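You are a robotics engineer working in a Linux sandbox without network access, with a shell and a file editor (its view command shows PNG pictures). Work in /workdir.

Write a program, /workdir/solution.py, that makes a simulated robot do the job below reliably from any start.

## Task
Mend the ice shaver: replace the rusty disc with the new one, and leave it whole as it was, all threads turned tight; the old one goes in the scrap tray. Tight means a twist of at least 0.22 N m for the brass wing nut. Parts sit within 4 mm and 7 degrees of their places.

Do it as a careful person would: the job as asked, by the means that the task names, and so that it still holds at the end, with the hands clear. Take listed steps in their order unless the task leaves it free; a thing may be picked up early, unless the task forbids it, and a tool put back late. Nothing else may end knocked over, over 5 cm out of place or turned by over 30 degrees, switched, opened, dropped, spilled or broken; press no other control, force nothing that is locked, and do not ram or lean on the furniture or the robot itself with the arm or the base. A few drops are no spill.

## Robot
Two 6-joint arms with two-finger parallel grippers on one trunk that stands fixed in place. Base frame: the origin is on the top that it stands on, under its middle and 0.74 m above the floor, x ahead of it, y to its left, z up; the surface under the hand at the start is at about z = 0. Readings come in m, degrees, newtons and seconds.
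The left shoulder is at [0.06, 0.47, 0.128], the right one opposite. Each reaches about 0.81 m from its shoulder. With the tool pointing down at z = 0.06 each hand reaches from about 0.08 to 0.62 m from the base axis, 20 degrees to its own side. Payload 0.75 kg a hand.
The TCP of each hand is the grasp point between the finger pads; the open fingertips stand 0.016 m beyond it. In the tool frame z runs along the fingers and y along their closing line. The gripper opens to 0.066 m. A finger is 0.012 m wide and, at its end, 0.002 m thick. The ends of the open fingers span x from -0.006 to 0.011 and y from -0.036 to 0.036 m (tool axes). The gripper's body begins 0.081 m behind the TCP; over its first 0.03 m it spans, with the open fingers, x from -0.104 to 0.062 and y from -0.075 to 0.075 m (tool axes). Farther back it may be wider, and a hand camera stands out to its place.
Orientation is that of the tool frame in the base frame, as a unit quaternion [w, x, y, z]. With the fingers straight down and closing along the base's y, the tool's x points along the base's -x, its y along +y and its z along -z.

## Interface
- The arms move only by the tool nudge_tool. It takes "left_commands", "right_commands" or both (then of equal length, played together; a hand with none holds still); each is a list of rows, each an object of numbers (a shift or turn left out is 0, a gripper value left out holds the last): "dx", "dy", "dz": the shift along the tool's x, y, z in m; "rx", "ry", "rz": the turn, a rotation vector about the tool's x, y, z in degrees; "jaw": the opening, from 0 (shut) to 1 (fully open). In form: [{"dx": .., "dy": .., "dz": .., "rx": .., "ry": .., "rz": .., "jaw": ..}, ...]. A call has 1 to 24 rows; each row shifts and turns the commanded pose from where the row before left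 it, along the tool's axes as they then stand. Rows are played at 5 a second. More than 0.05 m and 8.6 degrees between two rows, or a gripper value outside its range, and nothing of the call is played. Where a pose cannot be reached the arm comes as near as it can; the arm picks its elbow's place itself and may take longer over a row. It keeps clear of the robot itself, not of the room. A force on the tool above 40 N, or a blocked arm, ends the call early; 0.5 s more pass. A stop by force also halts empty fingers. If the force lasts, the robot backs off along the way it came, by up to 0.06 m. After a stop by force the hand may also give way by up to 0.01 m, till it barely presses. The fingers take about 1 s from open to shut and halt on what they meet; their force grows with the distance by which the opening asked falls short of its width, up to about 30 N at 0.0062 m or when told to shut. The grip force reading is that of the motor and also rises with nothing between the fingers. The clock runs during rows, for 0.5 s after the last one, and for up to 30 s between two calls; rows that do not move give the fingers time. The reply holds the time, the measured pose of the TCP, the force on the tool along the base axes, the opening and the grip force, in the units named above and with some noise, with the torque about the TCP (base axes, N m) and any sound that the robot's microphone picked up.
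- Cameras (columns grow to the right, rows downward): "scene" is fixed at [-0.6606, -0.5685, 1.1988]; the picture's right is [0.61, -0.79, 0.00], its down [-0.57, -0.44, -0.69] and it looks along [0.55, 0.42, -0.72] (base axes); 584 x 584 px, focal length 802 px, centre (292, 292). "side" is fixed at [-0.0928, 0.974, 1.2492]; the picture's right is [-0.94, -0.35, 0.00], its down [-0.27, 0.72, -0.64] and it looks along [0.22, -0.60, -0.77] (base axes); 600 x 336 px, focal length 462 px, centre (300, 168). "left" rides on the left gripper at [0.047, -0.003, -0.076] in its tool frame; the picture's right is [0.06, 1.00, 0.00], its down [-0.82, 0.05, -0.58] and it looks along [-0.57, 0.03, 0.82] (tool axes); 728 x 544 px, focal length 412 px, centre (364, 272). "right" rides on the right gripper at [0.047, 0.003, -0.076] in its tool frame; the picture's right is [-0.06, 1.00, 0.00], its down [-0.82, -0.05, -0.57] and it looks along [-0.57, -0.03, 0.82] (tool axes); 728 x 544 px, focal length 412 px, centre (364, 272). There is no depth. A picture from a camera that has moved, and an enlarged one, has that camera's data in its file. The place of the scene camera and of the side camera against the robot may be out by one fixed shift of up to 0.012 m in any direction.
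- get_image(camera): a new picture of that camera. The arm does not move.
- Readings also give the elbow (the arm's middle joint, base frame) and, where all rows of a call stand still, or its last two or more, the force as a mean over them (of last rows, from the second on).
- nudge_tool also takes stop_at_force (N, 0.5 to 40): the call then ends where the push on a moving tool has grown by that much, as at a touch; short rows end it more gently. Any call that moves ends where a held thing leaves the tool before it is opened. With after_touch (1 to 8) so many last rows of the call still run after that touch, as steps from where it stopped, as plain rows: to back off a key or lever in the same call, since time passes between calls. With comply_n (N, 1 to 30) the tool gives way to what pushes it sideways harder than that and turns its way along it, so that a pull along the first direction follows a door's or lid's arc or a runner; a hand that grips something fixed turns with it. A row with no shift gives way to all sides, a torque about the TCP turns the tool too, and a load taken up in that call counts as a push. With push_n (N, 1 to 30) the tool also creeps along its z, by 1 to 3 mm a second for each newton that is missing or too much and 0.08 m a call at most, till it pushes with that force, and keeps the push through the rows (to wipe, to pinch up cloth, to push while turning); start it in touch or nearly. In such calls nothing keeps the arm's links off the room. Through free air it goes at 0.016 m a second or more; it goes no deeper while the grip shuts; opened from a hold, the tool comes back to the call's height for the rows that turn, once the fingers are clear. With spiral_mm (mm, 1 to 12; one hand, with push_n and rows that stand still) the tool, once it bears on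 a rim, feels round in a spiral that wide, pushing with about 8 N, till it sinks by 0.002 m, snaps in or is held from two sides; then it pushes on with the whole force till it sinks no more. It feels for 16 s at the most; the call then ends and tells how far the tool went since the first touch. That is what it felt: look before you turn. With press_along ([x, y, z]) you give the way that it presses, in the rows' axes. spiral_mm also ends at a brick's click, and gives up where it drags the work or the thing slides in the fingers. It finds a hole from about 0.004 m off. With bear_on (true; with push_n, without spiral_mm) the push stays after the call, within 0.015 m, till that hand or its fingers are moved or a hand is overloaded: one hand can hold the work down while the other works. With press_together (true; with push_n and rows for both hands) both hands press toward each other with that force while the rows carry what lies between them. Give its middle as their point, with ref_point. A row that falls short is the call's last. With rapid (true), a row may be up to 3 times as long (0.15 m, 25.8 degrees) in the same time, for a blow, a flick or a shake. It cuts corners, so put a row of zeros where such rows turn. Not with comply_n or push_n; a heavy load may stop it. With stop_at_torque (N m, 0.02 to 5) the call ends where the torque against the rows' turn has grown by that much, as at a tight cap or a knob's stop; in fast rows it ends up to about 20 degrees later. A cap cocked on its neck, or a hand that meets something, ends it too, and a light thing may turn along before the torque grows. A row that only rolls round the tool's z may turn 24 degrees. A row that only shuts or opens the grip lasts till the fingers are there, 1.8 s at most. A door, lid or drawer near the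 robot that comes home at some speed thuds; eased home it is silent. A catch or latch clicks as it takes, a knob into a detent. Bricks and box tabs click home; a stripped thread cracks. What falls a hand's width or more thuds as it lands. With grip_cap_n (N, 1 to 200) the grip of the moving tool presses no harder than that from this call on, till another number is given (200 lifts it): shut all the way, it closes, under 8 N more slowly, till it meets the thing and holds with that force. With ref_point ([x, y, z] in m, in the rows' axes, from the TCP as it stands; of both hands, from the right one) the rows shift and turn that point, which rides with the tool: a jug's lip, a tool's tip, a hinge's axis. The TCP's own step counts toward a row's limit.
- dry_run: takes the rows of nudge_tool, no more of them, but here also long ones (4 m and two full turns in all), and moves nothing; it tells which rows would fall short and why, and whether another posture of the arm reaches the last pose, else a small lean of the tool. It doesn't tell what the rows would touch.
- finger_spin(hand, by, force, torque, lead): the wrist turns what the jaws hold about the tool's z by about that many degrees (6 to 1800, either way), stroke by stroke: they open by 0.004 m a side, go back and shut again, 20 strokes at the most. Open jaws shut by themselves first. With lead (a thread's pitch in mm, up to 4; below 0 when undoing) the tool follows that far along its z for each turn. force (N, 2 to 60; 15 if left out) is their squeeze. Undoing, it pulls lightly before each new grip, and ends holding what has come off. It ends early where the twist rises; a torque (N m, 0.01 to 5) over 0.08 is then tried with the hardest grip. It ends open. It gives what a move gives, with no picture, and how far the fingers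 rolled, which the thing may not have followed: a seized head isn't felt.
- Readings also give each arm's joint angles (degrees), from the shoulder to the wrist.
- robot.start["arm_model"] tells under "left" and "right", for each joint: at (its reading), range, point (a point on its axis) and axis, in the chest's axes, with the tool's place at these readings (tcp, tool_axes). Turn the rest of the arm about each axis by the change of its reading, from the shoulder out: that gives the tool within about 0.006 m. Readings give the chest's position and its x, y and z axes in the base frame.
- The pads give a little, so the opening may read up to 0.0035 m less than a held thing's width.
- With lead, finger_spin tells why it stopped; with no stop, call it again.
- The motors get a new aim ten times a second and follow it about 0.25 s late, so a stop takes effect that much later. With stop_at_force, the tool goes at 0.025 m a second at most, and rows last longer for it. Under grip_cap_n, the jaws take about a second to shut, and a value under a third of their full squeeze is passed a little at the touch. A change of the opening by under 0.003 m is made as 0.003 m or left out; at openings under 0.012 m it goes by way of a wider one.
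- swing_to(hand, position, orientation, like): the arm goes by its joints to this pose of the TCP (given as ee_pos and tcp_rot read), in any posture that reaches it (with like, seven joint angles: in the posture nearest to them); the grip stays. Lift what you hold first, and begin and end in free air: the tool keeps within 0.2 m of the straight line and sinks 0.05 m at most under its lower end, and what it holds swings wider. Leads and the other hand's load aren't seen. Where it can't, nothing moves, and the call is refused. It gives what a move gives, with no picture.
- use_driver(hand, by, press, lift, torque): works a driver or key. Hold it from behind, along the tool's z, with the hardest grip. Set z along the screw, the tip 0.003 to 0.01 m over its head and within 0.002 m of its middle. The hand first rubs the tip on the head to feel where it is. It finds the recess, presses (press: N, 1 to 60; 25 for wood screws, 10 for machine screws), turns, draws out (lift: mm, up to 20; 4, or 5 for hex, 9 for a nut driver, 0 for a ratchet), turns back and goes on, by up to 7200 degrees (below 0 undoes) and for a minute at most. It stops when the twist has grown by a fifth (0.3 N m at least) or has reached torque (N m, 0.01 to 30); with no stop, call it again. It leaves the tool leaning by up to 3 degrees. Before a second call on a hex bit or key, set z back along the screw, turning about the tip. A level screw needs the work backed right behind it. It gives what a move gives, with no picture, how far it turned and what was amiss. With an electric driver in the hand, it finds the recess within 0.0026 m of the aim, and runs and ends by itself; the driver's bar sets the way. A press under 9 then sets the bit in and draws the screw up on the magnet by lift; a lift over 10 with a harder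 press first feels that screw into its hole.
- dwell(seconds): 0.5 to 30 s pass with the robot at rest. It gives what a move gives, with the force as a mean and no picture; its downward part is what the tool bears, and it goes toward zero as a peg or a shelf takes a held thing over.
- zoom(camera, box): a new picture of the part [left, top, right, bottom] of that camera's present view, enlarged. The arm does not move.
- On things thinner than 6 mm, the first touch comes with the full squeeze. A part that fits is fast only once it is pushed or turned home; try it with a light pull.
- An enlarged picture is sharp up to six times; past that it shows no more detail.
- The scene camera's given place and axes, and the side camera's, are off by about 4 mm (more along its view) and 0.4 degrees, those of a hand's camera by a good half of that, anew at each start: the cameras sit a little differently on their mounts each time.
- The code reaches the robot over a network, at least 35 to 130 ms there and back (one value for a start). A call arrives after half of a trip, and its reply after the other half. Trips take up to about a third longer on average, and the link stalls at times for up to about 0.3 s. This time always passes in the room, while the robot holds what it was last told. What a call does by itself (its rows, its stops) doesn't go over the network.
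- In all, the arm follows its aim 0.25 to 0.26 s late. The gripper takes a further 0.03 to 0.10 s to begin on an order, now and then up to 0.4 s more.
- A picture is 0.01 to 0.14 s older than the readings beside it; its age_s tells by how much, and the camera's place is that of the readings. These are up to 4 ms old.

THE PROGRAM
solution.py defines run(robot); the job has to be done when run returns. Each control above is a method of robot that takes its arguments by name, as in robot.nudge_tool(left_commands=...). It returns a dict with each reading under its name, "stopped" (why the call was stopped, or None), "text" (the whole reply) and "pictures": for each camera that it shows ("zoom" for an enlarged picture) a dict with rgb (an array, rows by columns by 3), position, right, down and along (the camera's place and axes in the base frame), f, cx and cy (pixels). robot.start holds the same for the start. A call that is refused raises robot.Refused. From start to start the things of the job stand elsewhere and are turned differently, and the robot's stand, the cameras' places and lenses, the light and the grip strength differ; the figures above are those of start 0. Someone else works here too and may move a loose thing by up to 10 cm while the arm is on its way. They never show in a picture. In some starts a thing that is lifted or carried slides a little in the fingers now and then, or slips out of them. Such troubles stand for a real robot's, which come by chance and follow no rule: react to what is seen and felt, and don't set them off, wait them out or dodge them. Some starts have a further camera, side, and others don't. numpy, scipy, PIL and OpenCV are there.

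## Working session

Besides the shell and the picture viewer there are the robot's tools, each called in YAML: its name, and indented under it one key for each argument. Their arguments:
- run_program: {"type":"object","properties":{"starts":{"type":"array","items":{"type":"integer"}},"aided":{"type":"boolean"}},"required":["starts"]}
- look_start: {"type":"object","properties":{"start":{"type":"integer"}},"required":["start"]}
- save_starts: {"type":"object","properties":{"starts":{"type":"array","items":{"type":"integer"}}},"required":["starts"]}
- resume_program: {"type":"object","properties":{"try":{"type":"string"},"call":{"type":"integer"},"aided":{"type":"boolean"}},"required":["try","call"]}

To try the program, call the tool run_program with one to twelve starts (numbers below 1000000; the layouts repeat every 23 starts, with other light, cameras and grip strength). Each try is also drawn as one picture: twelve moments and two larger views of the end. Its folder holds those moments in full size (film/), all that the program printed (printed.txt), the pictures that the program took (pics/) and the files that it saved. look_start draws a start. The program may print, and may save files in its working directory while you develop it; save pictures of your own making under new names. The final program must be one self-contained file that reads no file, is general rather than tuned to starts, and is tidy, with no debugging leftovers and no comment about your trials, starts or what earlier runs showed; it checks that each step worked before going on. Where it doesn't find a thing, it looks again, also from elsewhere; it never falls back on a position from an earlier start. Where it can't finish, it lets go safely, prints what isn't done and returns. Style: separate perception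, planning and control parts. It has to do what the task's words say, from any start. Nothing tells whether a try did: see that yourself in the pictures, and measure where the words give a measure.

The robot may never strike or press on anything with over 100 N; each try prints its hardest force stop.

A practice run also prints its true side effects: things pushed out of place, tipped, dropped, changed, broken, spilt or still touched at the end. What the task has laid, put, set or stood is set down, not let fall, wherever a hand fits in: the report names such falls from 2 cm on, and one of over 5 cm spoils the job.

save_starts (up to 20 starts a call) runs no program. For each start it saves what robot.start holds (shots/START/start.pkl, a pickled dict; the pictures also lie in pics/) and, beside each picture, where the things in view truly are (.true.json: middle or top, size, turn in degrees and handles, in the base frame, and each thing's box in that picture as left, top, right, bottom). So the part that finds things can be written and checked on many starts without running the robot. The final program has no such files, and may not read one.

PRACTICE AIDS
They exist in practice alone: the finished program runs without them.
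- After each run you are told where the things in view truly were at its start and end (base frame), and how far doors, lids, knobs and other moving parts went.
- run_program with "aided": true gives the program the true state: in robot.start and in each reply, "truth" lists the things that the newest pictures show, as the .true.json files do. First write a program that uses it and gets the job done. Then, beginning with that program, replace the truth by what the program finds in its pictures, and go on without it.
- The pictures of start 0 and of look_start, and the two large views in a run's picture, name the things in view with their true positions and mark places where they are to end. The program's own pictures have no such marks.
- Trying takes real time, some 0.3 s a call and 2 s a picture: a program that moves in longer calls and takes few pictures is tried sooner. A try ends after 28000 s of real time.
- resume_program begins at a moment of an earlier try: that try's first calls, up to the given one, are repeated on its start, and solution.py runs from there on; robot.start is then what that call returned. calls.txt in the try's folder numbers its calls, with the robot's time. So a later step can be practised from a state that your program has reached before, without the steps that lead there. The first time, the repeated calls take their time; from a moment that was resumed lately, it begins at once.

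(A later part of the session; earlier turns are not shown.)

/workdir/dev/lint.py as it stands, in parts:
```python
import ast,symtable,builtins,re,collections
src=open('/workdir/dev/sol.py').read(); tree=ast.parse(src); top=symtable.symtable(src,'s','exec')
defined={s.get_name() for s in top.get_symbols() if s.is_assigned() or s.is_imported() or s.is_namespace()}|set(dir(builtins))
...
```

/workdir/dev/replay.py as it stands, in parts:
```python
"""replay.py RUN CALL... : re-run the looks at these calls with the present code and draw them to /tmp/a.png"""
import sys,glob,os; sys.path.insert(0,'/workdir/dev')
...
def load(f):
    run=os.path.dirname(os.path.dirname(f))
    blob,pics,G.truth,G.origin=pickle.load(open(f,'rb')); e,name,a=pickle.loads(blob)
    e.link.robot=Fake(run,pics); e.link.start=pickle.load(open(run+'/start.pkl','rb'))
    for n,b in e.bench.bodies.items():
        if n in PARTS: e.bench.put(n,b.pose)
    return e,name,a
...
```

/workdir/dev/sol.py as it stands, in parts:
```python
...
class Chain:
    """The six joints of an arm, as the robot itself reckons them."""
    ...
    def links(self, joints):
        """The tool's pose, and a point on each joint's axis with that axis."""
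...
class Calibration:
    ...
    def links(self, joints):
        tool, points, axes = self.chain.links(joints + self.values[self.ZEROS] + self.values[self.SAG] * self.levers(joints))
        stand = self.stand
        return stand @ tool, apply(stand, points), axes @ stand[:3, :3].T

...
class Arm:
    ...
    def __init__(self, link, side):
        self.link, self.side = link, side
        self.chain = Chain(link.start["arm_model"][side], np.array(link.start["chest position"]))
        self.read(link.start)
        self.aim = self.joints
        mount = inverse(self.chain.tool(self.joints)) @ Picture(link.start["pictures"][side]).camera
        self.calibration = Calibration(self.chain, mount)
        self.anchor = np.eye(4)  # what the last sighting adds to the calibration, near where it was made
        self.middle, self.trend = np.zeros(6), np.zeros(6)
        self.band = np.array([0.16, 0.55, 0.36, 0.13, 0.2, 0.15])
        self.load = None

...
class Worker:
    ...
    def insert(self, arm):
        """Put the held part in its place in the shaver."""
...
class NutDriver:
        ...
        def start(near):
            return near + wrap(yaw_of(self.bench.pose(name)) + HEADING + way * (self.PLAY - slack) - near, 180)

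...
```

run_program:
  starts: [6,7,8,9,2,4,5,10,11,12]
  aided: true

```text
start 6: the program ran to its end; ended at 530 s after 381 calls; force stops 0; side effects: shave bridge is still touched; picture: runs/023_start6/film.png
truly, at the start (base frame, m): new disc middle [0.118, 0.289, 0.009], turned 125.0 degrees; ice drum middle [0.08, 0.1, 0.112], turned -90.0 degrees; press spindle middle [0.08, 0.1, 0.146], turned -90.0 degrees; cross bar middle [0.08, 0.1, 0.163], turned -90.0 degrees; hand wheel middle [0.08, 0.099, 0.206], turned -90.0 degrees; brass wing nut middle [0.08, 0.178, 0.174], turned -90.0 degrees; brass wing nut middle [0.08, 0.022, 0.173], turned -90.0 degrees; shave tray top [0.16, -0.27, 0.004], turned -90.0 degrees; shaver leaflet middle [0.34, 0.341, 0.133], turned -89.0 degrees; scrap tray middle [0.16, -0.27, 0.011], turned -90.0 degrees
truly, at the end (base frame, m): new disc middle [0.118, 0.289, 0.009], turned 125.0 degrees; ice drum middle [0.08, 0.1, 0.112], turned -90.0 degrees; press spindle middle [0.08, 0.1, 0.146], turned -90.0 degrees; cross bar middle [-0.04, 0.338, 0.017], turned 150.0 degrees; hand wheel middle [-0.051, 0.242, 0.021], turned -90.0 degrees; brass wing nut middle [-0.099, 0.145, 0.012], turned -112.0 degrees; brass wing nut middle [0.188, 0.208, 0.012], turned -112.0 degrees; rusty disc middle [0.08, 0.1, 0.091], turned -90.0 degrees; shave tray top [0.16, -0.27, 0.004], turned -90.0 degrees; scrap tray middle [0.16, -0.27, 0.011], turned -90.0 degrees; shaver leaflet middle [0.34, 0.341, 0.133], turned -89.0 degrees
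340:     the cross bar did not touch down where it should
355:     the cross bar did not touch down where it should
369:     out of reach
370:     out of reach
371:     out of reach
371: NOT DONE
372:     out of reach
373:     out of reach
374:     out of reach
375:     out of reach
376:     out of reach
377:     out of reach
378:     out of reach
379:     out of reach
380:     out of reach
381:     out of reach

start 7: the program ran to its end; ended at 1542 s after 1240 calls; force stops 0; side effects: none; picture: runs/023_start7/film.png
truly, at the start (base frame, m): new disc middle [0.138, 0.299, 0.009], turned -24.0 degrees; ice drum middle [0.08, 0.1, 0.112], turned -90.0 degrees; press spindle middle [0.08, 0.1, 0.146], turned -90.0 degrees; cross bar middle [0.08, 0.1, 0.163], turned -90.0 degrees; hand wheel middle [0.08, 0.099, 0.206], turned -90.0 degrees; brass wing nut middle [0.08, 0.178, 0.174], turned -90.0 degrees; brass wing nut middle [0.08, 0.022, 0.173], turned -90.0 degrees; shave tray top [0.16, -0.27, 0.004], turned -90.0 degrees; shaver leaflet middle [0.333, 0.432, 0.133], turned -93.0 degrees; scrap tray middle [0.16, -0.27, 0.011], turned -90.0 degrees
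truly, at the end (base frame, m): new disc middle [0.081, 0.099, 0.091], turned -90.0 degrees; ice drum middle [0.08, 0.1, 0.112], turned -135.0 degrees; press spindle middle [0.08, 0.1, 0.146], turned -90.0 degrees; cross bar middle [0.081, 0.099, 0.163], turned -90.0 degrees; hand wheel middle [0.081, 0.099, 0.206], turned -89.0 degrees; brass wing nut middle [0.08, 0.178, 0.174], turned -46.0 degrees; brass wing nut middle [0.08, 0.022, 0.174], turned -44.0 degrees; rusty disc middle [0.161, -0.267, 0.013], turned 91.0 degrees; shave tray top [0.16, -0.27, 0.004], turned -90.0 degrees; scrap tray middle [0.16, -0.27, 0.011], turned -90.0 degrees; shaver leaflet middle [0.334, 0.432, 0.133], turned -93.0 degrees
584:     the fingers did not close on the ice drum as they should
604:     the fingers did not close on the ice drum as they should
626:     the fingers did not close on the ice drum as they should
647:     the fingers did not close on the ice drum as they should
1240: DONE (call 1240, 1246 s real, cpu 91)

start 8: the program ran to its end; ended at 1447 s after 1180 calls; force stops 0; side effects: none; picture: runs/023_start8/film.png
truly, at the start (base frame, m): new disc middle [0.29, 0.147, 0.009], turned -37.0 degrees; ice drum middle [0.13, 0.05, 0.112], turned -90.0 degrees; press spindle middle [0.13, 0.05, 0.146], turned -90.0 degrees; cross bar middle [0.13, 0.05, 0.163], turned -90.0 degrees; hand wheel middle [0.13, 0.049, 0.206], turned -90.0 degrees; brass wing nut middle [0.13, 0.128, 0.174], turned -90.0 degrees; brass wing nut middle [0.13, -0.028, 0.173], turned -90.0 degrees; shave tray top [0.21, -0.32, 0.004], turned -90.0 degrees; scrap tray middle [0.21, -0.32, 0.011], turned -90.0 degrees; shaver leaflet middle [0.502, 0.358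, 0.133], turned -96.0 degrees
truly, at the end (base frame, m): new disc middle [0.13, 0.049, 0.091], turned -90.0 degrees; ice drum middle [0.13, 0.05, 0.112], turned -90.0 degrees; press spindle middle [0.13, 0.049, 0.146], turned -90.0 degrees; cross bar middle [0.131, 0.05, 0.163], turned -90.0 degrees; hand wheel middle [0.131, 0.05, 0.206], turned -90.0 degrees; brass wing nut middle [0.13, 0.128, 0.174], turned -38.0 degrees; brass wing nut middle [0.13, -0.028, 0.174], turned -43.0 degrees; rusty disc middle [0.211, -0.319, 0.013], turned 90.0 degrees; shave tray top [0.21, -0.32, 0.004], turned -90.0 degrees; scrap tray middle [0.21, -0.32, 0.011], turned -90.0 degrees; shaver leaflet middle [0.502, 0.358, 0.133], turned -96.0 degrees
562:     the ice drum is not where it was
1180: DONE (call 1180, 1211 s real, cpu 84)

start 9: the program ran to its end; ended at 1431 s after 1183 calls; force stops 0; side effects: none; picture: runs/023_start9/film.png
truly, at the start (base frame, m): new disc middle [0.042, 0.28, 0.009], turned -177.0 degrees; ice drum middle [0.13, 0.1, 0.112], turned -90.0 degrees; press spindle middle [0.13, 0.1, 0.146], turned -90.0 degrees; cross bar middle [0.13, 0.1, 0.163], turned -90.0 degrees; hand wheel middle [0.13, 0.099, 0.206], turned -90.0 degrees; brass wing nut middle [0.13, 0.178, 0.174], turned -90.0 degrees; brass wing nut middle [0.13, 0.022, 0.173], turned -90.0 degrees; rusty disc middle [0.13, 0.1, 0.091], turned -90.0 degrees; shave tray top [0.21, -0.27, 0.004], turned -90.0 degrees; shaver leaflet middle [0.368, 0.54, 0.133], turned -84.0 degrees; scrap tray middle [0.21, -0.27, 0.011], turned -90.0 degrees
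truly, at the end (base frame, m): new disc middle [0.13, 0.099, 0.091], turned -90.0 degrees; ice drum middle [0.13, 0.101, 0.112], turned -90.0 degrees; press spindle middle [0.13, 0.099, 0.146], turned -90.0 degrees; cross bar middle [0.13, 0.099, 0.163], turned -90.0 degrees; hand wheel middle [0.131, 0.098, 0.206], turned -90.0 degrees; brass wing nut middle [0.13, 0.178, 0.174], turned -50.0 degrees; brass wing nut middle [0.13, 0.022, 0.174], turned -42.0 degrees; rusty disc middle [0.211, -0.269, 0.013], turned 90.0 degrees; shave tray top [0.21, -0.27, 0.004], turned -90.0 degrees; scrap tray middle [0.21, -0.27, 0.011], turned -90.0 degrees; shaver leaflet middle [0.368, 0.54, 0.133], turned -84.0 degrees
326:     the left wing nut did not touch down where it should
1183: DONE (call 1183, 1198 s real, cpu 86)

start 2: the program ran to its end; ended at 1348 s after 1093 calls; force stops 0; side effects: none; picture: runs/023_start2/film.png
truly, at the start (base frame, m): new disc middle [0.126, 0.303, 0.009], turned -124.0 degrees; ice drum middle [0.13, 0.1, 0.112], turned -90.0 degrees; press spindle middle [0.13, 0.1, 0.146], turned -90.0 degrees; cross bar middle [0.13, 0.1, 0.163], turned -90.0 degrees; hand wheel middle [0.13, 0.099, 0.206], turned -90.0 degrees; brass wing nut middle [0.13, 0.178, 0.174], turned -90.0 degrees; brass wing nut middle [0.13, 0.022, 0.173], turned -90.0 degrees; rusty disc middle [0.13, 0.1, 0.091], turned -90.0 degrees; shave tray top [0.21, -0.27, 0.004], turned -90.0 degrees; shaver leaflet middle [0.501, 0.454, 0.133], turned -96.0 degrees; scrap tray middle [0.21, -0.27, 0.011], turned -90.0 degrees
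truly, at the end (base frame, m): new disc middle [0.131, 0.1, 0.091], turned -90.0 degrees; ice drum middle [0.13, 0.1, 0.112], turned -90.0 degrees; press spindle middle [0.13, 0.1, 0.146], turned -90.0 degrees; cross bar middle [0.13, 0.1, 0.163], turned -90.0 degrees; hand wheel middle [0.131, 0.1, 0.206], turned -90.0 degrees; brass wing nut middle [0.13, 0.178, 0.174], turned -40.0 degrees; brass wing nut middle [0.13, 0.022, 0.174], turned -42.0 degrees; rusty disc middle [0.212, -0.269, 0.013], turned 90.0 degrees; shave tray top [0.21, -0.27, 0.004], turned -90.0 degrees; scrap tray middle [0.21, -0.27, 0.011], turned -90.0 degrees
1093: DONE (call 1093, 1131 s real, cpu 88)

start 4: the program ran to its end; ended at 935 s after 694 calls; force stops 0; side effects: none; picture: runs/023_start4/film.png
truly, at the start (base frame, m): new disc middle [0.244, 0.453, 0.009], turned -126.0 degrees; ice drum middle [0.13, 0.1, 0.112], turned -90.0 degrees; press spindle middle [0.13, 0.1, 0.146], turned -90.0 degrees; cross bar middle [0.13, 0.1, 0.163], turned -90.0 degrees; hand wheel middle [0.13, 0.099, 0.206], turned -90.0 degrees; brass wing nut middle [0.13, 0.178, 0.174], turned -90.0 degrees; brass wing nut middle [0.13, 0.022, 0.173], turned -90.0 degrees; shave tray top [0.21, -0.27, 0.004], turned -90.0 degrees; shaver leaflet middle [0.497, 0.367, 0.133], turned -93.0 degrees; scrap tray middle [0.21, -0.27, 0.011], turned -90.0 degrees
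truly, at the end (base frame, m): new disc middle [0.13, 0.099, 0.091], turned -90.0 degrees; ice drum middle [0.13, 0.099, 0.112], turned -90.0 degrees; press spindle middle [0.131, 0.101, 0.146], turned -90.0 degrees; cross bar middle [0.092, 0.333, 0.013], turned -180.0 degrees; hand wheel middle [0.275, 0.17, 0.021], turned -90.0 degrees; brass wing nut middle [0.036, 0.23, 0.012], turned -112.0 degrees; brass wing nut middle [-0.001, 0.171, 0.012], turned -112.0 degrees; rusty disc middle [0.211, -0.269, 0.013], turned 90.0 degrees; shave tray top [0.21, -0.27, 0.004], turned -90.0 degrees; scrap tray middle [0.21, -0.27, 0.011], turned -90.0 degrees; shaver leaflet middle [0.497, 0.367, 0.133], turned -93.0 degrees
679:     no room to grip the cross bar
686:     no room to grip the cross bar
688:     no room to grip the cross bar
690:     no room to grip the cross bar
692:     no room to grip the cross bar
692: NOT DONE

start 5: the program ran to its end; ended at 1434 s after 1114 calls; force stops 0; side effects: none; picture: runs/023_start5/film.png
truly, at the start (base frame, m): new disc middle [0.181, 0.299, 0.009], turned 151.0 degrees; ice drum middle [0.13, 0.1, 0.112], turned -90.0 degrees; press spindle middle [0.13, 0.1, 0.146], turned -90.0 degrees; cross bar middle [0.13, 0.1, 0.163], turned -90.0 degrees; hand wheel middle [0.13, 0.099, 0.206], turned -90.0 degrees; brass wing nut middle [0.13, 0.178, 0.174], turned -90.0 degrees; brass wing nut middle [0.13, 0.022, 0.173], turned -90.0 degrees; shave tray top [0.21, -0.27, 0.004], turned -90.0 degrees; shaver leaflet middle [0.4, 0.528, 0.133], turned -83.0 degrees; scrap tray middle [0.21, -0.27, 0.011], turned -90.0 degrees
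truly, at the end (base frame, m): new disc middle [0.13, 0.099, 0.091], turned 90.0 degrees; ice drum middle [0.131, 0.1, 0.112], turned -90.0 degrees; press spindle middle [0.131, 0.099, 0.146], turned -90.0 degrees; cross bar middle [0.131, 0.099, 0.163], turned -90.0 degrees; hand wheel middle [0.131, 0.098, 0.206], turned -90.0 degrees; brass wing nut middle [0.13, 0.178, 0.174], turned -35.0 degrees; brass wing nut middle [0.13, 0.022, 0.174], turned -54.0 degrees; rusty disc middle [0.211, -0.269, 0.013], turned -90.0 degrees; shave tray top [0.21, -0.27, 0.004], turned -90.0 degrees; scrap tray middle [0.21, -0.27, 0.011], turned -90.0 degrees; shaver leaflet middle [0.4, 0.528, 0.133], turned -83.0 degrees
1114: DONE (call 1114, 1150 s real, cpu 83)

start 10: the program ran to its end; ended at 1378 s after 1146 calls; force stops 0; side effects: none; picture: runs/023_start10/film.png
truly, at the start (base frame, m): new disc middle [0.246, 0.369, 0.009], turned -33.0 degrees; ice drum middle [0.13, 0.1, 0.112], turned -90.0 degrees; press spindle middle [0.13, 0.1, 0.146], turned -90.0 degrees; cross bar middle [0.13, 0.1, 0.163], turned -90.0 degrees; hand wheel middle [0.13, 0.099, 0.206], turned -90.0 degrees; brass wing nut middle [0.13, 0.178, 0.174], turned -90.0 degrees; brass wing nut middle [0.13, 0.022, 0.173], turned -90.0 degrees; rusty disc middle [0.13, 0.1, 0.091], turned -90.0 degrees; shave tray top [0.21, -0.27, 0.004], turned -90.0 degrees; shaver leaflet middle [0.466, 0.434, 0.133], turned -85.0 degrees; scrap tray middle [0.21, -0.27, 0.011], turned -90.0 degrees
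truly, at the end (base frame, m): new disc middle [0.13, 0.099, 0.091], turned -90.0 degrees; ice drum middle [0.13, 0.101, 0.112], turned -91.0 degrees; press spindle middle [0.13, 0.1, 0.146], turned -90.0 degrees; cross bar middle [0.131, 0.099, 0.163], turned -90.0 degrees; hand wheel middle [0.131, 0.099, 0.206], turned -90.0 degrees; brass wing nut middle [0.13, 0.178, 0.174], turned -42.0 degrees; brass wing nut middle [0.13, 0.022, 0.174], turned -59.0 degrees; rusty disc middle [0.212, -0.267, 0.013], turned -90.0 degrees; shave tray top [0.21, -0.27, 0.004], turned -90.0 degrees; scrap tray middle [0.21, -0.27, 0.011], turned -90.0 degrees; shaver leaflet middle [0.466, 0.434, 0.133], turned -85.0 degrees
503:     stopped in row 6 (left hand): the held thing left the tool; the commanded pose is now the measured one
1146: DONE (call 1146, 1175 s real, cpu 85)

start 11: the program ran to its end; ended at 1444 s after 1203 calls; force stops 0; side effects: none; picture: runs/023_start11/film.png
truly, at the start (base frame, m): new disc middle [0.112, 0.302, 0.009], turned 76.0 degrees; ice drum middle [0.13, 0.1, 0.112], turned -90.0 degrees; press spindle middle [0.13, 0.1, 0.146], turned -90.0 degrees; cross bar middle [0.13, 0.1, 0.163], turned -90.0 degrees; hand wheel middle [0.13, 0.099, 0.206], turned -90.0 degrees; brass wing nut middle [0.13, 0.178, 0.174], turned -90.0 degrees; brass wing nut middle [0.13, 0.022, 0.173], turned -90.0 degrees; rusty disc middle [0.13, 0.1, 0.091], turned -90.0 degrees; shave tray top [0.21, -0.27, 0.004], turned -90.0 degrees; shaver leaflet middle [0.416, 0.386, 0.133], turned -106.0 degrees; scrap tray middle [0.21, -0.27, 0.011], turned -90.0 degrees
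truly, at the end (base frame, m): new disc middle [0.13, 0.1, 0.091], turned 90.0 degrees; ice drum middle [0.13, 0.1, 0.112], turned -90.0 degrees; press spindle middle [0.131, 0.099, 0.146], turned -90.0 degrees; cross bar middle [0.131, 0.1, 0.163], turned -90.0 degrees; hand wheel middle [0.131, 0.099, 0.206], turned -90.0 degrees; brass wing nut middle [0.13, 0.178, 0.174], turned -16.0 degrees; brass wing nut middle [0.13, 0.022, 0.174], turned 131.0 degrees; rusty disc middle [0.212, -0.267, 0.013], turned 90.0 degrees; shave tray top [0.21, -0.27, 0.004], turned -90.0 degrees; scrap tray middle [0.21, -0.27, 0.011], turned -90.0 degrees; shaver leaflet middle [0.416, 0.386, 0.133], turned -106.0 degrees
743:     stopped in row 1 (left hand): the held thing left the tool; the commanded pose is now the measured one
1203: DONE (call 1203, 1183 s real, cpu 89)

start 12: the program ran to its end; ended at 597 s after 319 calls; force stops 0; side effects: none; picture: runs/023_start12/film.png
truly, at the start (base frame, m): new disc middle [0.201, 0.264, 0.009], turned -60.0 degrees; ice drum middle [0.13, 0.1, 0.112], turned -90.0 degrees; press spindle middle [0.13, 0.1, 0.146], turned -90.0 degrees; cross bar middle [0.13, 0.1, 0.163], turned -90.0 degrees; hand wheel middle [0.13, 0.099, 0.206], turned -90.0 degrees; brass wing nut middle [0.13, 0.178, 0.174], turned -90.0 degrees; brass wing nut middle [0.13, 0.022, 0.173], turned -90.0 degrees; shave tray top [0.21, -0.27, 0.004], turned -90.0 degrees; shaver leaflet middle [0.513, 0.399, 0.133], turned -91.0 degrees; scrap tray middle [0.21, -0.27, 0.011], turned -90.0 degrees
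truly, at the end (base frame, m): new disc middle [0.201, 0.264, 0.009], turned -60.0 degrees; ice drum middle [0.13, 0.1, 0.112], turned -90.0 degrees; press spindle middle [0.13, 0.1, 0.146], turned -90.0 degrees; cross bar middle [0.13, 0.1, 0.163], turned -90.0 degrees; hand wheel middle [0.295, 0.166, 0.021], turned -90.0 degrees; brass wing nut middle [0.13, 0.178, 0.174], turned -90.0 degrees; brass wing nut middle [0.038, 0.122, 0.007], turned 127.0 degrees; rusty disc middle [0.13, 0.1, 0.091], turned -90.0 degrees; shave tray top [0.21, -0.27, 0.004], turned -90.0 degrees; scrap tray middle [0.21, -0.27, 0.011], turned -90.0 degrees
190:     stopped in row 12 (left hand): the held thing left the tool; the commanded pose is now the measured one
202:     the right wing nut is not seen at the shaver
243:     the right wing nut is not to be found
280:     the right wing nut is not to be found
317:     the right wing nut is not to be found
317: NOT DONE
```

```bash
cd /workdir && ./lg 023_start6 322 371 250
```

```text
  [ 323   472] feel_to True (-0.2 -1.8 172.9 h-89.9 t0.4) F[-0.4 -1.8  4.9] lagz [-1.3 -1.5 -1.4] Fz [ 4.7  4.2  4.9] xy [ 0.0 -1.0]
  [ 324   473] settle 1 [ 0.0 -0.1 -0.8 -0.1  0.0  0.0]
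  [ 325   474] jaws 27.7 (-0.2 -2.5 170.2 h-89.9 t0.4) F[ 0.1 -6.3  4.1]
  [ 328   479] measure l cross bar  (-1.3 1.3 209.6 y0.1 t2.5) true(-1 0 205 y0 t3) err(-0.4 0.8 0.6 y0) grip (0.1 -2.7 19.1 h-90.1 t1.8) dT [-0.1  0.1 -1.0  0.1 -0.1 -0.1] dW [ 0.1  0.1  0.2] | frame 0.87/468 bar 0.89/526 spind 0.90/146 drum 1.00/37
  [ 329   479] check_load l cross bar True (-1.4 1.4 209.7 y0.1 t2.5) true(-1 0 205 y0 t3) err(-0.4 0.8 -0.3 y0) grip (0.0 -2.7 19.1 h-90.1 t1.8) | bar 0.88/332 0.3s
  [ 329   479] parking (-119.0 237.5 -2.4 y-119.9 t0.0) 0.1s
  [ 333   490] travel l (-121.4 238.9 66.7 h150.0 t1.8) 4 calls miss [-0.7  0.4 -0.1 -0.2  0.4 -0.3] 0.2s
  [ 334   490] check_load l cross bar True (-118.1 237.2 47.8 y-119.7 t0.5) true(-119 238 48 y-120 t0) err(0.8 -0.8 -0.2 y0) grip (0.0 -2.8 19.1 h-90.1 t1.8) | bar 0.93/333 0.2s
  [ 336   493] settle 1 [ 0.2  0.4  0.1 -0.1  0.1  0.2]
  [ 340   496] feel_to False (-121.2 238.9 24.0 h149.9 t1.9) F[-0.8  0.7  1.1] lagz [-2.2 -4.5 -6.8 -9.0] Fz [ 2.0  1.4  0.2  1.1] xy [-0.2  0.0]
    the cross bar did not touch down where it should
  [ 345   500] feel_to True (-120.1 241.5 78.5 h149.8 t2.3) F[  0.3  -0.6 -10.0] lagz [-10.7  -7.0 -10.8  -7.5] Fz [-11.1 -12.0 -11.5 -10.0] xy [-0.3 -0.7]
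  [ 346   500] check_load l cross bar True (-117.6 240.5 59.4 y-120.2 t1.1) true(-118 241 59 y-120 t1) err(0.3 -0.8 -0.5 y-0) grip (0.0 -2.8 19.1 h-90.1 t1.8) | bar 0.93/333 0.2s
  [ 346   500] parking (-119.0 237.5 -2.4 y-119.9 t0.0) 0.1s
  [ 348   503] travel l (-121.4 238.9 66.7 h150.0 t1.8) 2 calls miss [-0.8 -1.6 -1.2 -0.1  0.3  0.1] 0.1s
  [ 349   503] check_load l cross bar True (-118.1 239.2 48.8 y-120.0 t0.3) true(-118 240 49 y-120 t0) err(-0.1 -0.8 -0.2 y-0) grip (0.0 -2.8 19.1 h-90.1 t1.8) | bar 0.92/333 0.2s
  [ 351   506] settle 1 [-1.4 -0.7 -1.0 -0.2 -0.1 -0.3]
  [ 355   509] feel_to False (-120.0 239.8 24.6 h150.2 t1.9) F[ 1.0 -1.0  0.2] lagz [-1.8 -4.2 -6.6 -9.0] Fz [ 1.4  2.0  1.3  0.2] xy [-1.4 -0.9]
    the cross bar did not touch down where it should
  [ 361   514] feel_to True (-117.0 244.9 74.8 h150.7 t2.3) F[ -0.6  -1.2 -11.0] lagz [-8.0 -5.0 -5.8 -7.7 -4.3] Fz [-10.6 -10.8 -11.1 -11.8 -11.0] xy [-0.8 -1.8]
  [ 362   514] check_load l cross bar True (-114.5 243.9 55.7 y-119.3 t1.0) true(-114 244 55 y-119 t1) err(-0.5 -0.3 -0.3 y-0) grip (0.0 -2.8 19.1 h-90.1 t1.8) | bar 0.93/333 0.2s
  [ 362   514] parking (-119.0 237.5 -2.4 y-119.9 t0.0) 0.1s
  [ 364   516] travel l (-121.4 238.9 66.7 h150.0 t1.8) 2 calls miss [-1.1  1.4 -3.6 -0.0 -0.1 -0.6] 0.1s
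  [ 365   516] check_load l cross bar True (-117.8 236.2 51.2 y-119.3 t0.1) true(-118 237 51 y-119 t0) err(0.2 -0.8 -0.8 y-0) grip (0.0 -2.8 19.1 h-90.1 t1.8) | bar 0.93/333 0.2s
  [ 367   519] settle 1 [-1.4 -0.6 -1.2  0.3 -0.0 -0.4]
  [ 369   520] TEXT ["left hand out of reach, approached as far as the arm can: row 1 (row 1: the arm would meet the robot's body; short by 0.006 m and 1.0 degrees)"]
  [ 369   520] feel_to FAIL (-121.9 238.8 23.1 h149.8 t2.1) F[ 3.2  4.1 -0.9] lagz [ 0.7 -1.8] Fz [-2.9 -0.9] xy [ 0.5  0.1]
    out of reach
  [ 370   521] TEXT ["left hand out of reach, approached as far as the arm can: row 1 (row 1: the arm would meet the robot's body; short by 0.015 m and 1.0 degrees)"]
    out of reach
  [ 371   522] TEXT ["left hand out of reach, approached as far as the arm can: row 1 (row 1: the arm would meet the robot's body; short by 0.015 m and 1.0 degrees)"]
    out of reach
NOT DONE
```

```bash
cd /workdir && ./lg 023_start12 184 206 330; echo; ./lg 023_start10 500 512 330; echo; ./lg 023_start11 738 760 330
```

```text
  [ 184   287] yields True (-0.7 -78.3 192.5 h44.6 t0.5) F[-1.7  4.8 -6.5]
  [ 187   289] measure l right wing nut  (-0.5 -77.8 185.8 y114.6 t0.9) true(-1 -78 185 y115 t1) err(0.5 0.4 -0.0 y-0) grip (-0.3 0.6 19.9 h-70.0 t1.2) dT [ 0.2  0.1  0.4 -0.1 -0.1  0.1] dW [-0.2  0.1 -0.1] | frame 0.86/603 bar 0.93/242 spind 0.88/88 drum 0.97/370 disc 0.83/29 lnut 0.84/50 rnut 0.81/169 0.6s
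  [ 188   289] check_load l right wing nut True (-0.4 -77.9 186.0 y115.0 t1.1) true(-1 -78 185 y115 t1) err(0.5 0.3 0.2 y-0) grip (-0.2 0.5 19.7 h-70.3 t1.4) | rnut 0.78/115 0.3s
  [ 188   289] parking (-136.1 66.0 -1.5 y-19.7 t0.0) 0.1s
  [ 190   294] STOPPED stopped in row 12 (left hand): the held thing left the tool; the commanded pose is now the measured one | time_s: 294.5 / left_ee_pos: [0.0892, 0.0497, 0.2028] / left_tcp_rot: [-0.043, -0.149, 0.988, 0.016] / left_force: [0.6, 4.1, -2.5] / left_wrist_torque: [-0.31, 0.08, 0.0] / left_grip_width: 0.0 / left
  [ 190   294] travel l (-136.1 66.6 68.1 h-90.0 t1.4) 2 calls miss [ -95.1  126.3 -131.1    1.3   -0.6 -104.2] 0.2s
    stopped in row 12 (left hand): the held thing left the tool; the commanded pose is now the measured one
  [ 197   301] feel_to True (-42.2 -56.9 240.2 h14.1 t0.7) F[-1.1  9.3 -6.9] lagz [ 1.0  0.5  0.1 -0.1 -1.5] Fz [-5.9 -5.2 -5.8 -6.1 -6.9] xy [ 0.0 -1.6]
  [ 200   312] travel l (0.0 -78.0 211.7 h-90.0 t0.0) 2 calls miss [-1.2 -1.2 -5.6  1.0 -0.4 -0.1] 0.2s
  [ 202   312] measure l right wing nut FAIL (0.0 -78.0 162.2 y0.0 t0.0) true(0 78 162 y0 t0) err(0.0 -156.0 -0.6 y0) dT [-0.0 -0.8 -1.1  0.1 -0.0 -0.0] dW [-0.1 -0.1 -0.1] | 0.81 0.31 0.26 0.32 0.32 /138 0.8s
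    the right wing nut is not seen at the shaver

  [ 501   693] settle 5 [ 0.4 -0.3  0.2  0.2  0.3  0.1]
  [ 502   694] jaws 15.2 (118.6 267.3 23.3 h-33.1 t0.5) F[ 0.0 -1.7  0.5]
  [ 503   696] STOPPED stopped in row 6 (left hand): the held thing left the tool; the commanded pose is now the measured one | time_s: 696.5 / left_ee_pos: [0.2491, 0.3668, 0.0748] / left_tcp_rot: [0.015, 0.286, 0.958, 0.007] / left_force: [-2.2, 1.7, -0.9] / left_wrist_torque: [-0.1, -0.27, -0.03] / left_grip_width: 0.0 / left
    stopped in row 6 (left hand): the held thing left the tool; the commanded pose is now the measured one
  [ 509   702] feel_to True (125.1 264.8 125.6 h-33.0 t1.1) F[-0.5 -0.6 -6.5] lagz [-4.6 -5.4 -4.7 -5.0] Fz [-6.1 -7.1 -5.5 -6.5] xy [-2.7  0.2]
  [ 512   706] travel l (120.2 266.3 113.5 h-32.6 t0.0) 2 calls miss [-1.1  0.9 -2.0 -0.2  0.1  0.0] 0.1s

  [ 738   943] settle 10 [-0.2  0.1  0.0  0.2 -0.2 -0.1]
  [ 739   944] jaws 27.7 (132.7 308.7 20.3 h-89.8 t0.8) F[ 0.9  0.7  0.0]
  [ 741   946] check_load l cross bar True (128.9 313.5 48.2 y0.5 t0.5) true(128 312 48 y1 t0) err(1.0 1.6 0.2 y-0) grip (-0.0 -3.9 20.6 h-90.1 t0.4) | bar 0.88/338 0.2s
  [ 742   948] TEXT ['heard: thud']
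  [ 743   949] STOPPED stopped in row 1 (left hand): the held thing left the tool; the commanded pose is now the measured one | time_s: 948.6 / left_ee_pos: [0.2601, 0.4136, 0.148] / left_tcp_rot: [-0.02, 0.711, 0.703, 0.022] / left_force: [-0.4, 0.4, 0.3] / left_wrist_torque: [-0.08, 0.05, 0.01] / left_grip_width: 0.0 / left_gr
  [ 743   949] travel l (-0.0 -3.9 241.6 h-90.1 t0.4) 2 calls miss [-127.5 -313.1   93.6    0.1   -0.2   -0.6] 0.1s
    stopped in row 1 (left hand): the held thing left the tool; the commanded pose is now the measured one
  [ 748   955] travel l (123.4 312.2 109.5 h-89.3 t0.0) 2 calls miss [ 0.3 -0.3 -1.7  0.2 -0.1 -0.3] 0.1s
  [ 749   955] locate l cross bar True (124.8 312.8 0.1 y2.0 t0.2) true(124 311 0 y2 t0) err(0.8 1.8 0.2 y-0) | 0.83 0.24 0.83 0.83 0.47 0.42 0.42 0.34 0.31 0.29 0.29 0.32 0.37 0.34 0.44 /219 1.0s
  [ 751   960] travel l (125.0 309.8 49.6 h-88.0 t0.2) 2 calls miss [ 0.1  0.4  0.2  0.2 -0.0 -0.3] 0.1s
  [ 752   960] locate l cross bar True (124.5 312.9 0.6 y1.9 t0.6) true(124 311 0 y2 t0) err(0.7 1.9 0.7 y-0) | bar 0.72/287 0.2s
  [ 753   960] settle 1 [ 0.2  0.0  0.1  0.2  0.2 -0.3]
  [ 756   963] feel_to True (123.8 310.7 22.4 h-88.2 t0.7) F[ 1.6 -0.1  4.5] lagz [-0.7 -1.1 -0.3] Fz [ 4.3  4.0  4.5] xy [ 1.1 -0.7]
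  [ 760   966] settle 4 [ 0.3 -0.1  0.3  0.1  0.0 -0.1]
```

```bash
cd /workdir && cat > /tmp/tr.py <<'EOF'
import sys,pickle; sys.path.insert(0,'/workdir/dev')
from sol import *
import matplotlib; matplotlib.use('Agg'); import matplotlib.pyplot as plt
run=sys.argv[1]
st=pickle.load(open(f'runs/{run}/start.pkl','rb'))
ch=Chain(st['arm_model']['left'],np.array(st['chest position']))
rows=[l.split() for l in open(f'runs/{run}/trace.txt') if l.split()[2]=='l']
n=np.array([int(r[0]) for r in rows]); D=np.array([[float(x) for x in r[4:-1]] for r in rows]); load=[r[-1] for r in rows]
a0,aim,j0,q,mid,band,w=[D[:,6*i:6*i+6] for i in range(7)]
tau=[]
for qq,ww in zip(q,w):
    T,p,a=ch.links(qq); J=np.r_[np.cross(a,T[:3,3]-p).T,a.T]; tau.append(-J.T@ww)
tau=np.array(tau); e=aim-q
fig,ax=plt.subplots(3,6,figsize=(19,10))
for j in range(6):
    ax[0,j].scatter(e[:,j],tau[:,j],c=n,s=5)
    k=np.polyfit(e[:,j],tau[:,j],1)[0]; ax[0,j].set_title('k=%.2f Nm/deg'%k)
    ax[1,j].plot(n,e[:,j],'.',ms=2); ax[1,j].plot(n,mid[:,j],'r'); ax[1,j].plot(n,mid[:,j]+band[:,j],'k',lw=.5); ax[1,j].plot(n,mid[:,j]-band[:,j],'k',lw=.5)
    ax[2,j].plot(n,tau[:,j],'.',ms=2)
plt.tight_layout(); plt.savefig('/tmp/a.png',dpi=100)
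EOF
python3 /tmp/tr.py 023_start2 2>&1 | tail -3
```

```text
    import matplotlib; matplotlib.use('Agg'); import matplotlib.pyplot as plt
    ^^^^^^^^^^^^^^^^^
ModuleNotFoundError: No module named 'matplotlib'
```

```bash
cd /workdir && cat > dev/plot.py <<'EOF'
import numpy as np, cv2
def panel(series,title='',w=320,h=300,ylim=None):
    im=np.full((h,w,3),255,np.uint8)
    X=np.concatenate([np.asarray(s[0],float) for s in series]); Y=np.concatenate([np.asarray(s[1],float) for s in series])
    x0,x1=X.min(),X.max(); y0,y1=ylim or (Y.min(),Y.max())
    fx=lambda x:(30+(np.asarray(x)-x0)/(x1-x0+1e-12)*(w-40)).astype(int); fy=lambda y:(h-20-(np.asarray(y)-y0)/(y1-y0+1e-12)*(h-40)).astype(int)
    if y0<0<y1: cv2.line(im,(30,int(fy(0))),(w-10,int(fy(0))),(200,200,200))
    if x0<0<x1: cv2.line(im,(int(fx(0)),20),(int(fx(0)),h-20),(200,200,200))
    for x,y,c in series:
        for a,b in zip(fx(x),fy(y)): cv2.circle(im,(int(a),int(b)),1,c,-1)
    for t,p in((title,(60,12)),('%.2f'%y1,(0,25)),('%.2f'%y0,(0,h-20)),('%.2f'%x0,(30,h-5)),('%.2f'%x1,(w-55,h-5))): cv2.putText(im,t,p,0,0.4,(0,0,0))
    return im
def save(rows,out='/tmp/a.png'): cv2.imwrite(out,np.vstack([np.hstack(r) for r in rows]))
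EOF
cat > /tmp/tr.py <<'EOF'
import sys,pickle; sys.path.insert(0,'/workdir/dev')
from sol import *
from plot import *
def get(run):
    st=pickle.load(open(f'runs/{run}/start.pkl','rb'))
    ch=Chain(st['arm_model']['left'],np.array(st['chest position']))
    rows=[l.split() for l in open(f'runs/{run}/trace.txt') if l.split()[2]=='l']
    n=np.array([int(r[0]) for r in rows]); D=np.array([[float(x) for x in r[4:-1]] for r in rows]); load=np.array([r[-1] for r in rows])
    a0,aim,j0,q,mid,band,w=[D[:,6*i:6*i+6] for i in range(7)]
    tau=[]
    for qq,ww in zip(q,w):
        T,p,a=ch.links(qq); J=np.r_[np.cross(a,T[:3,3]-p).T,a.T]; tau.append(-J.T@ww)
    return ch,n,a0,aim,j0,q,mid,band,w,np.array(tau),load
if __name__=='__main__':
    ch,n,a0,aim,j0,q,mid,band,w,tau,load=get(sys.argv[1]); e=aim-q
    R=[[],[],[]]
    for j in range(6):
        k=np.polyfit(e[:,j],tau[:,j],1)[0]
        R[0].append(panel([(e[:,j],tau[:,j],(200,0,0))],'tau vs aim-q k=%.2f'%k))
        R[1].append(panel([(n,e[:,j],(200,0,0)),(n,mid[:,j],(0,0,255))],'aim-q, middle'))
        R[2].append(panel([(n,tau[:,j],(200,0,0))],'tau'))
    save(R)
EOF
python3 /tmp/tr.py 023_start2
```

```text
(no output)
```

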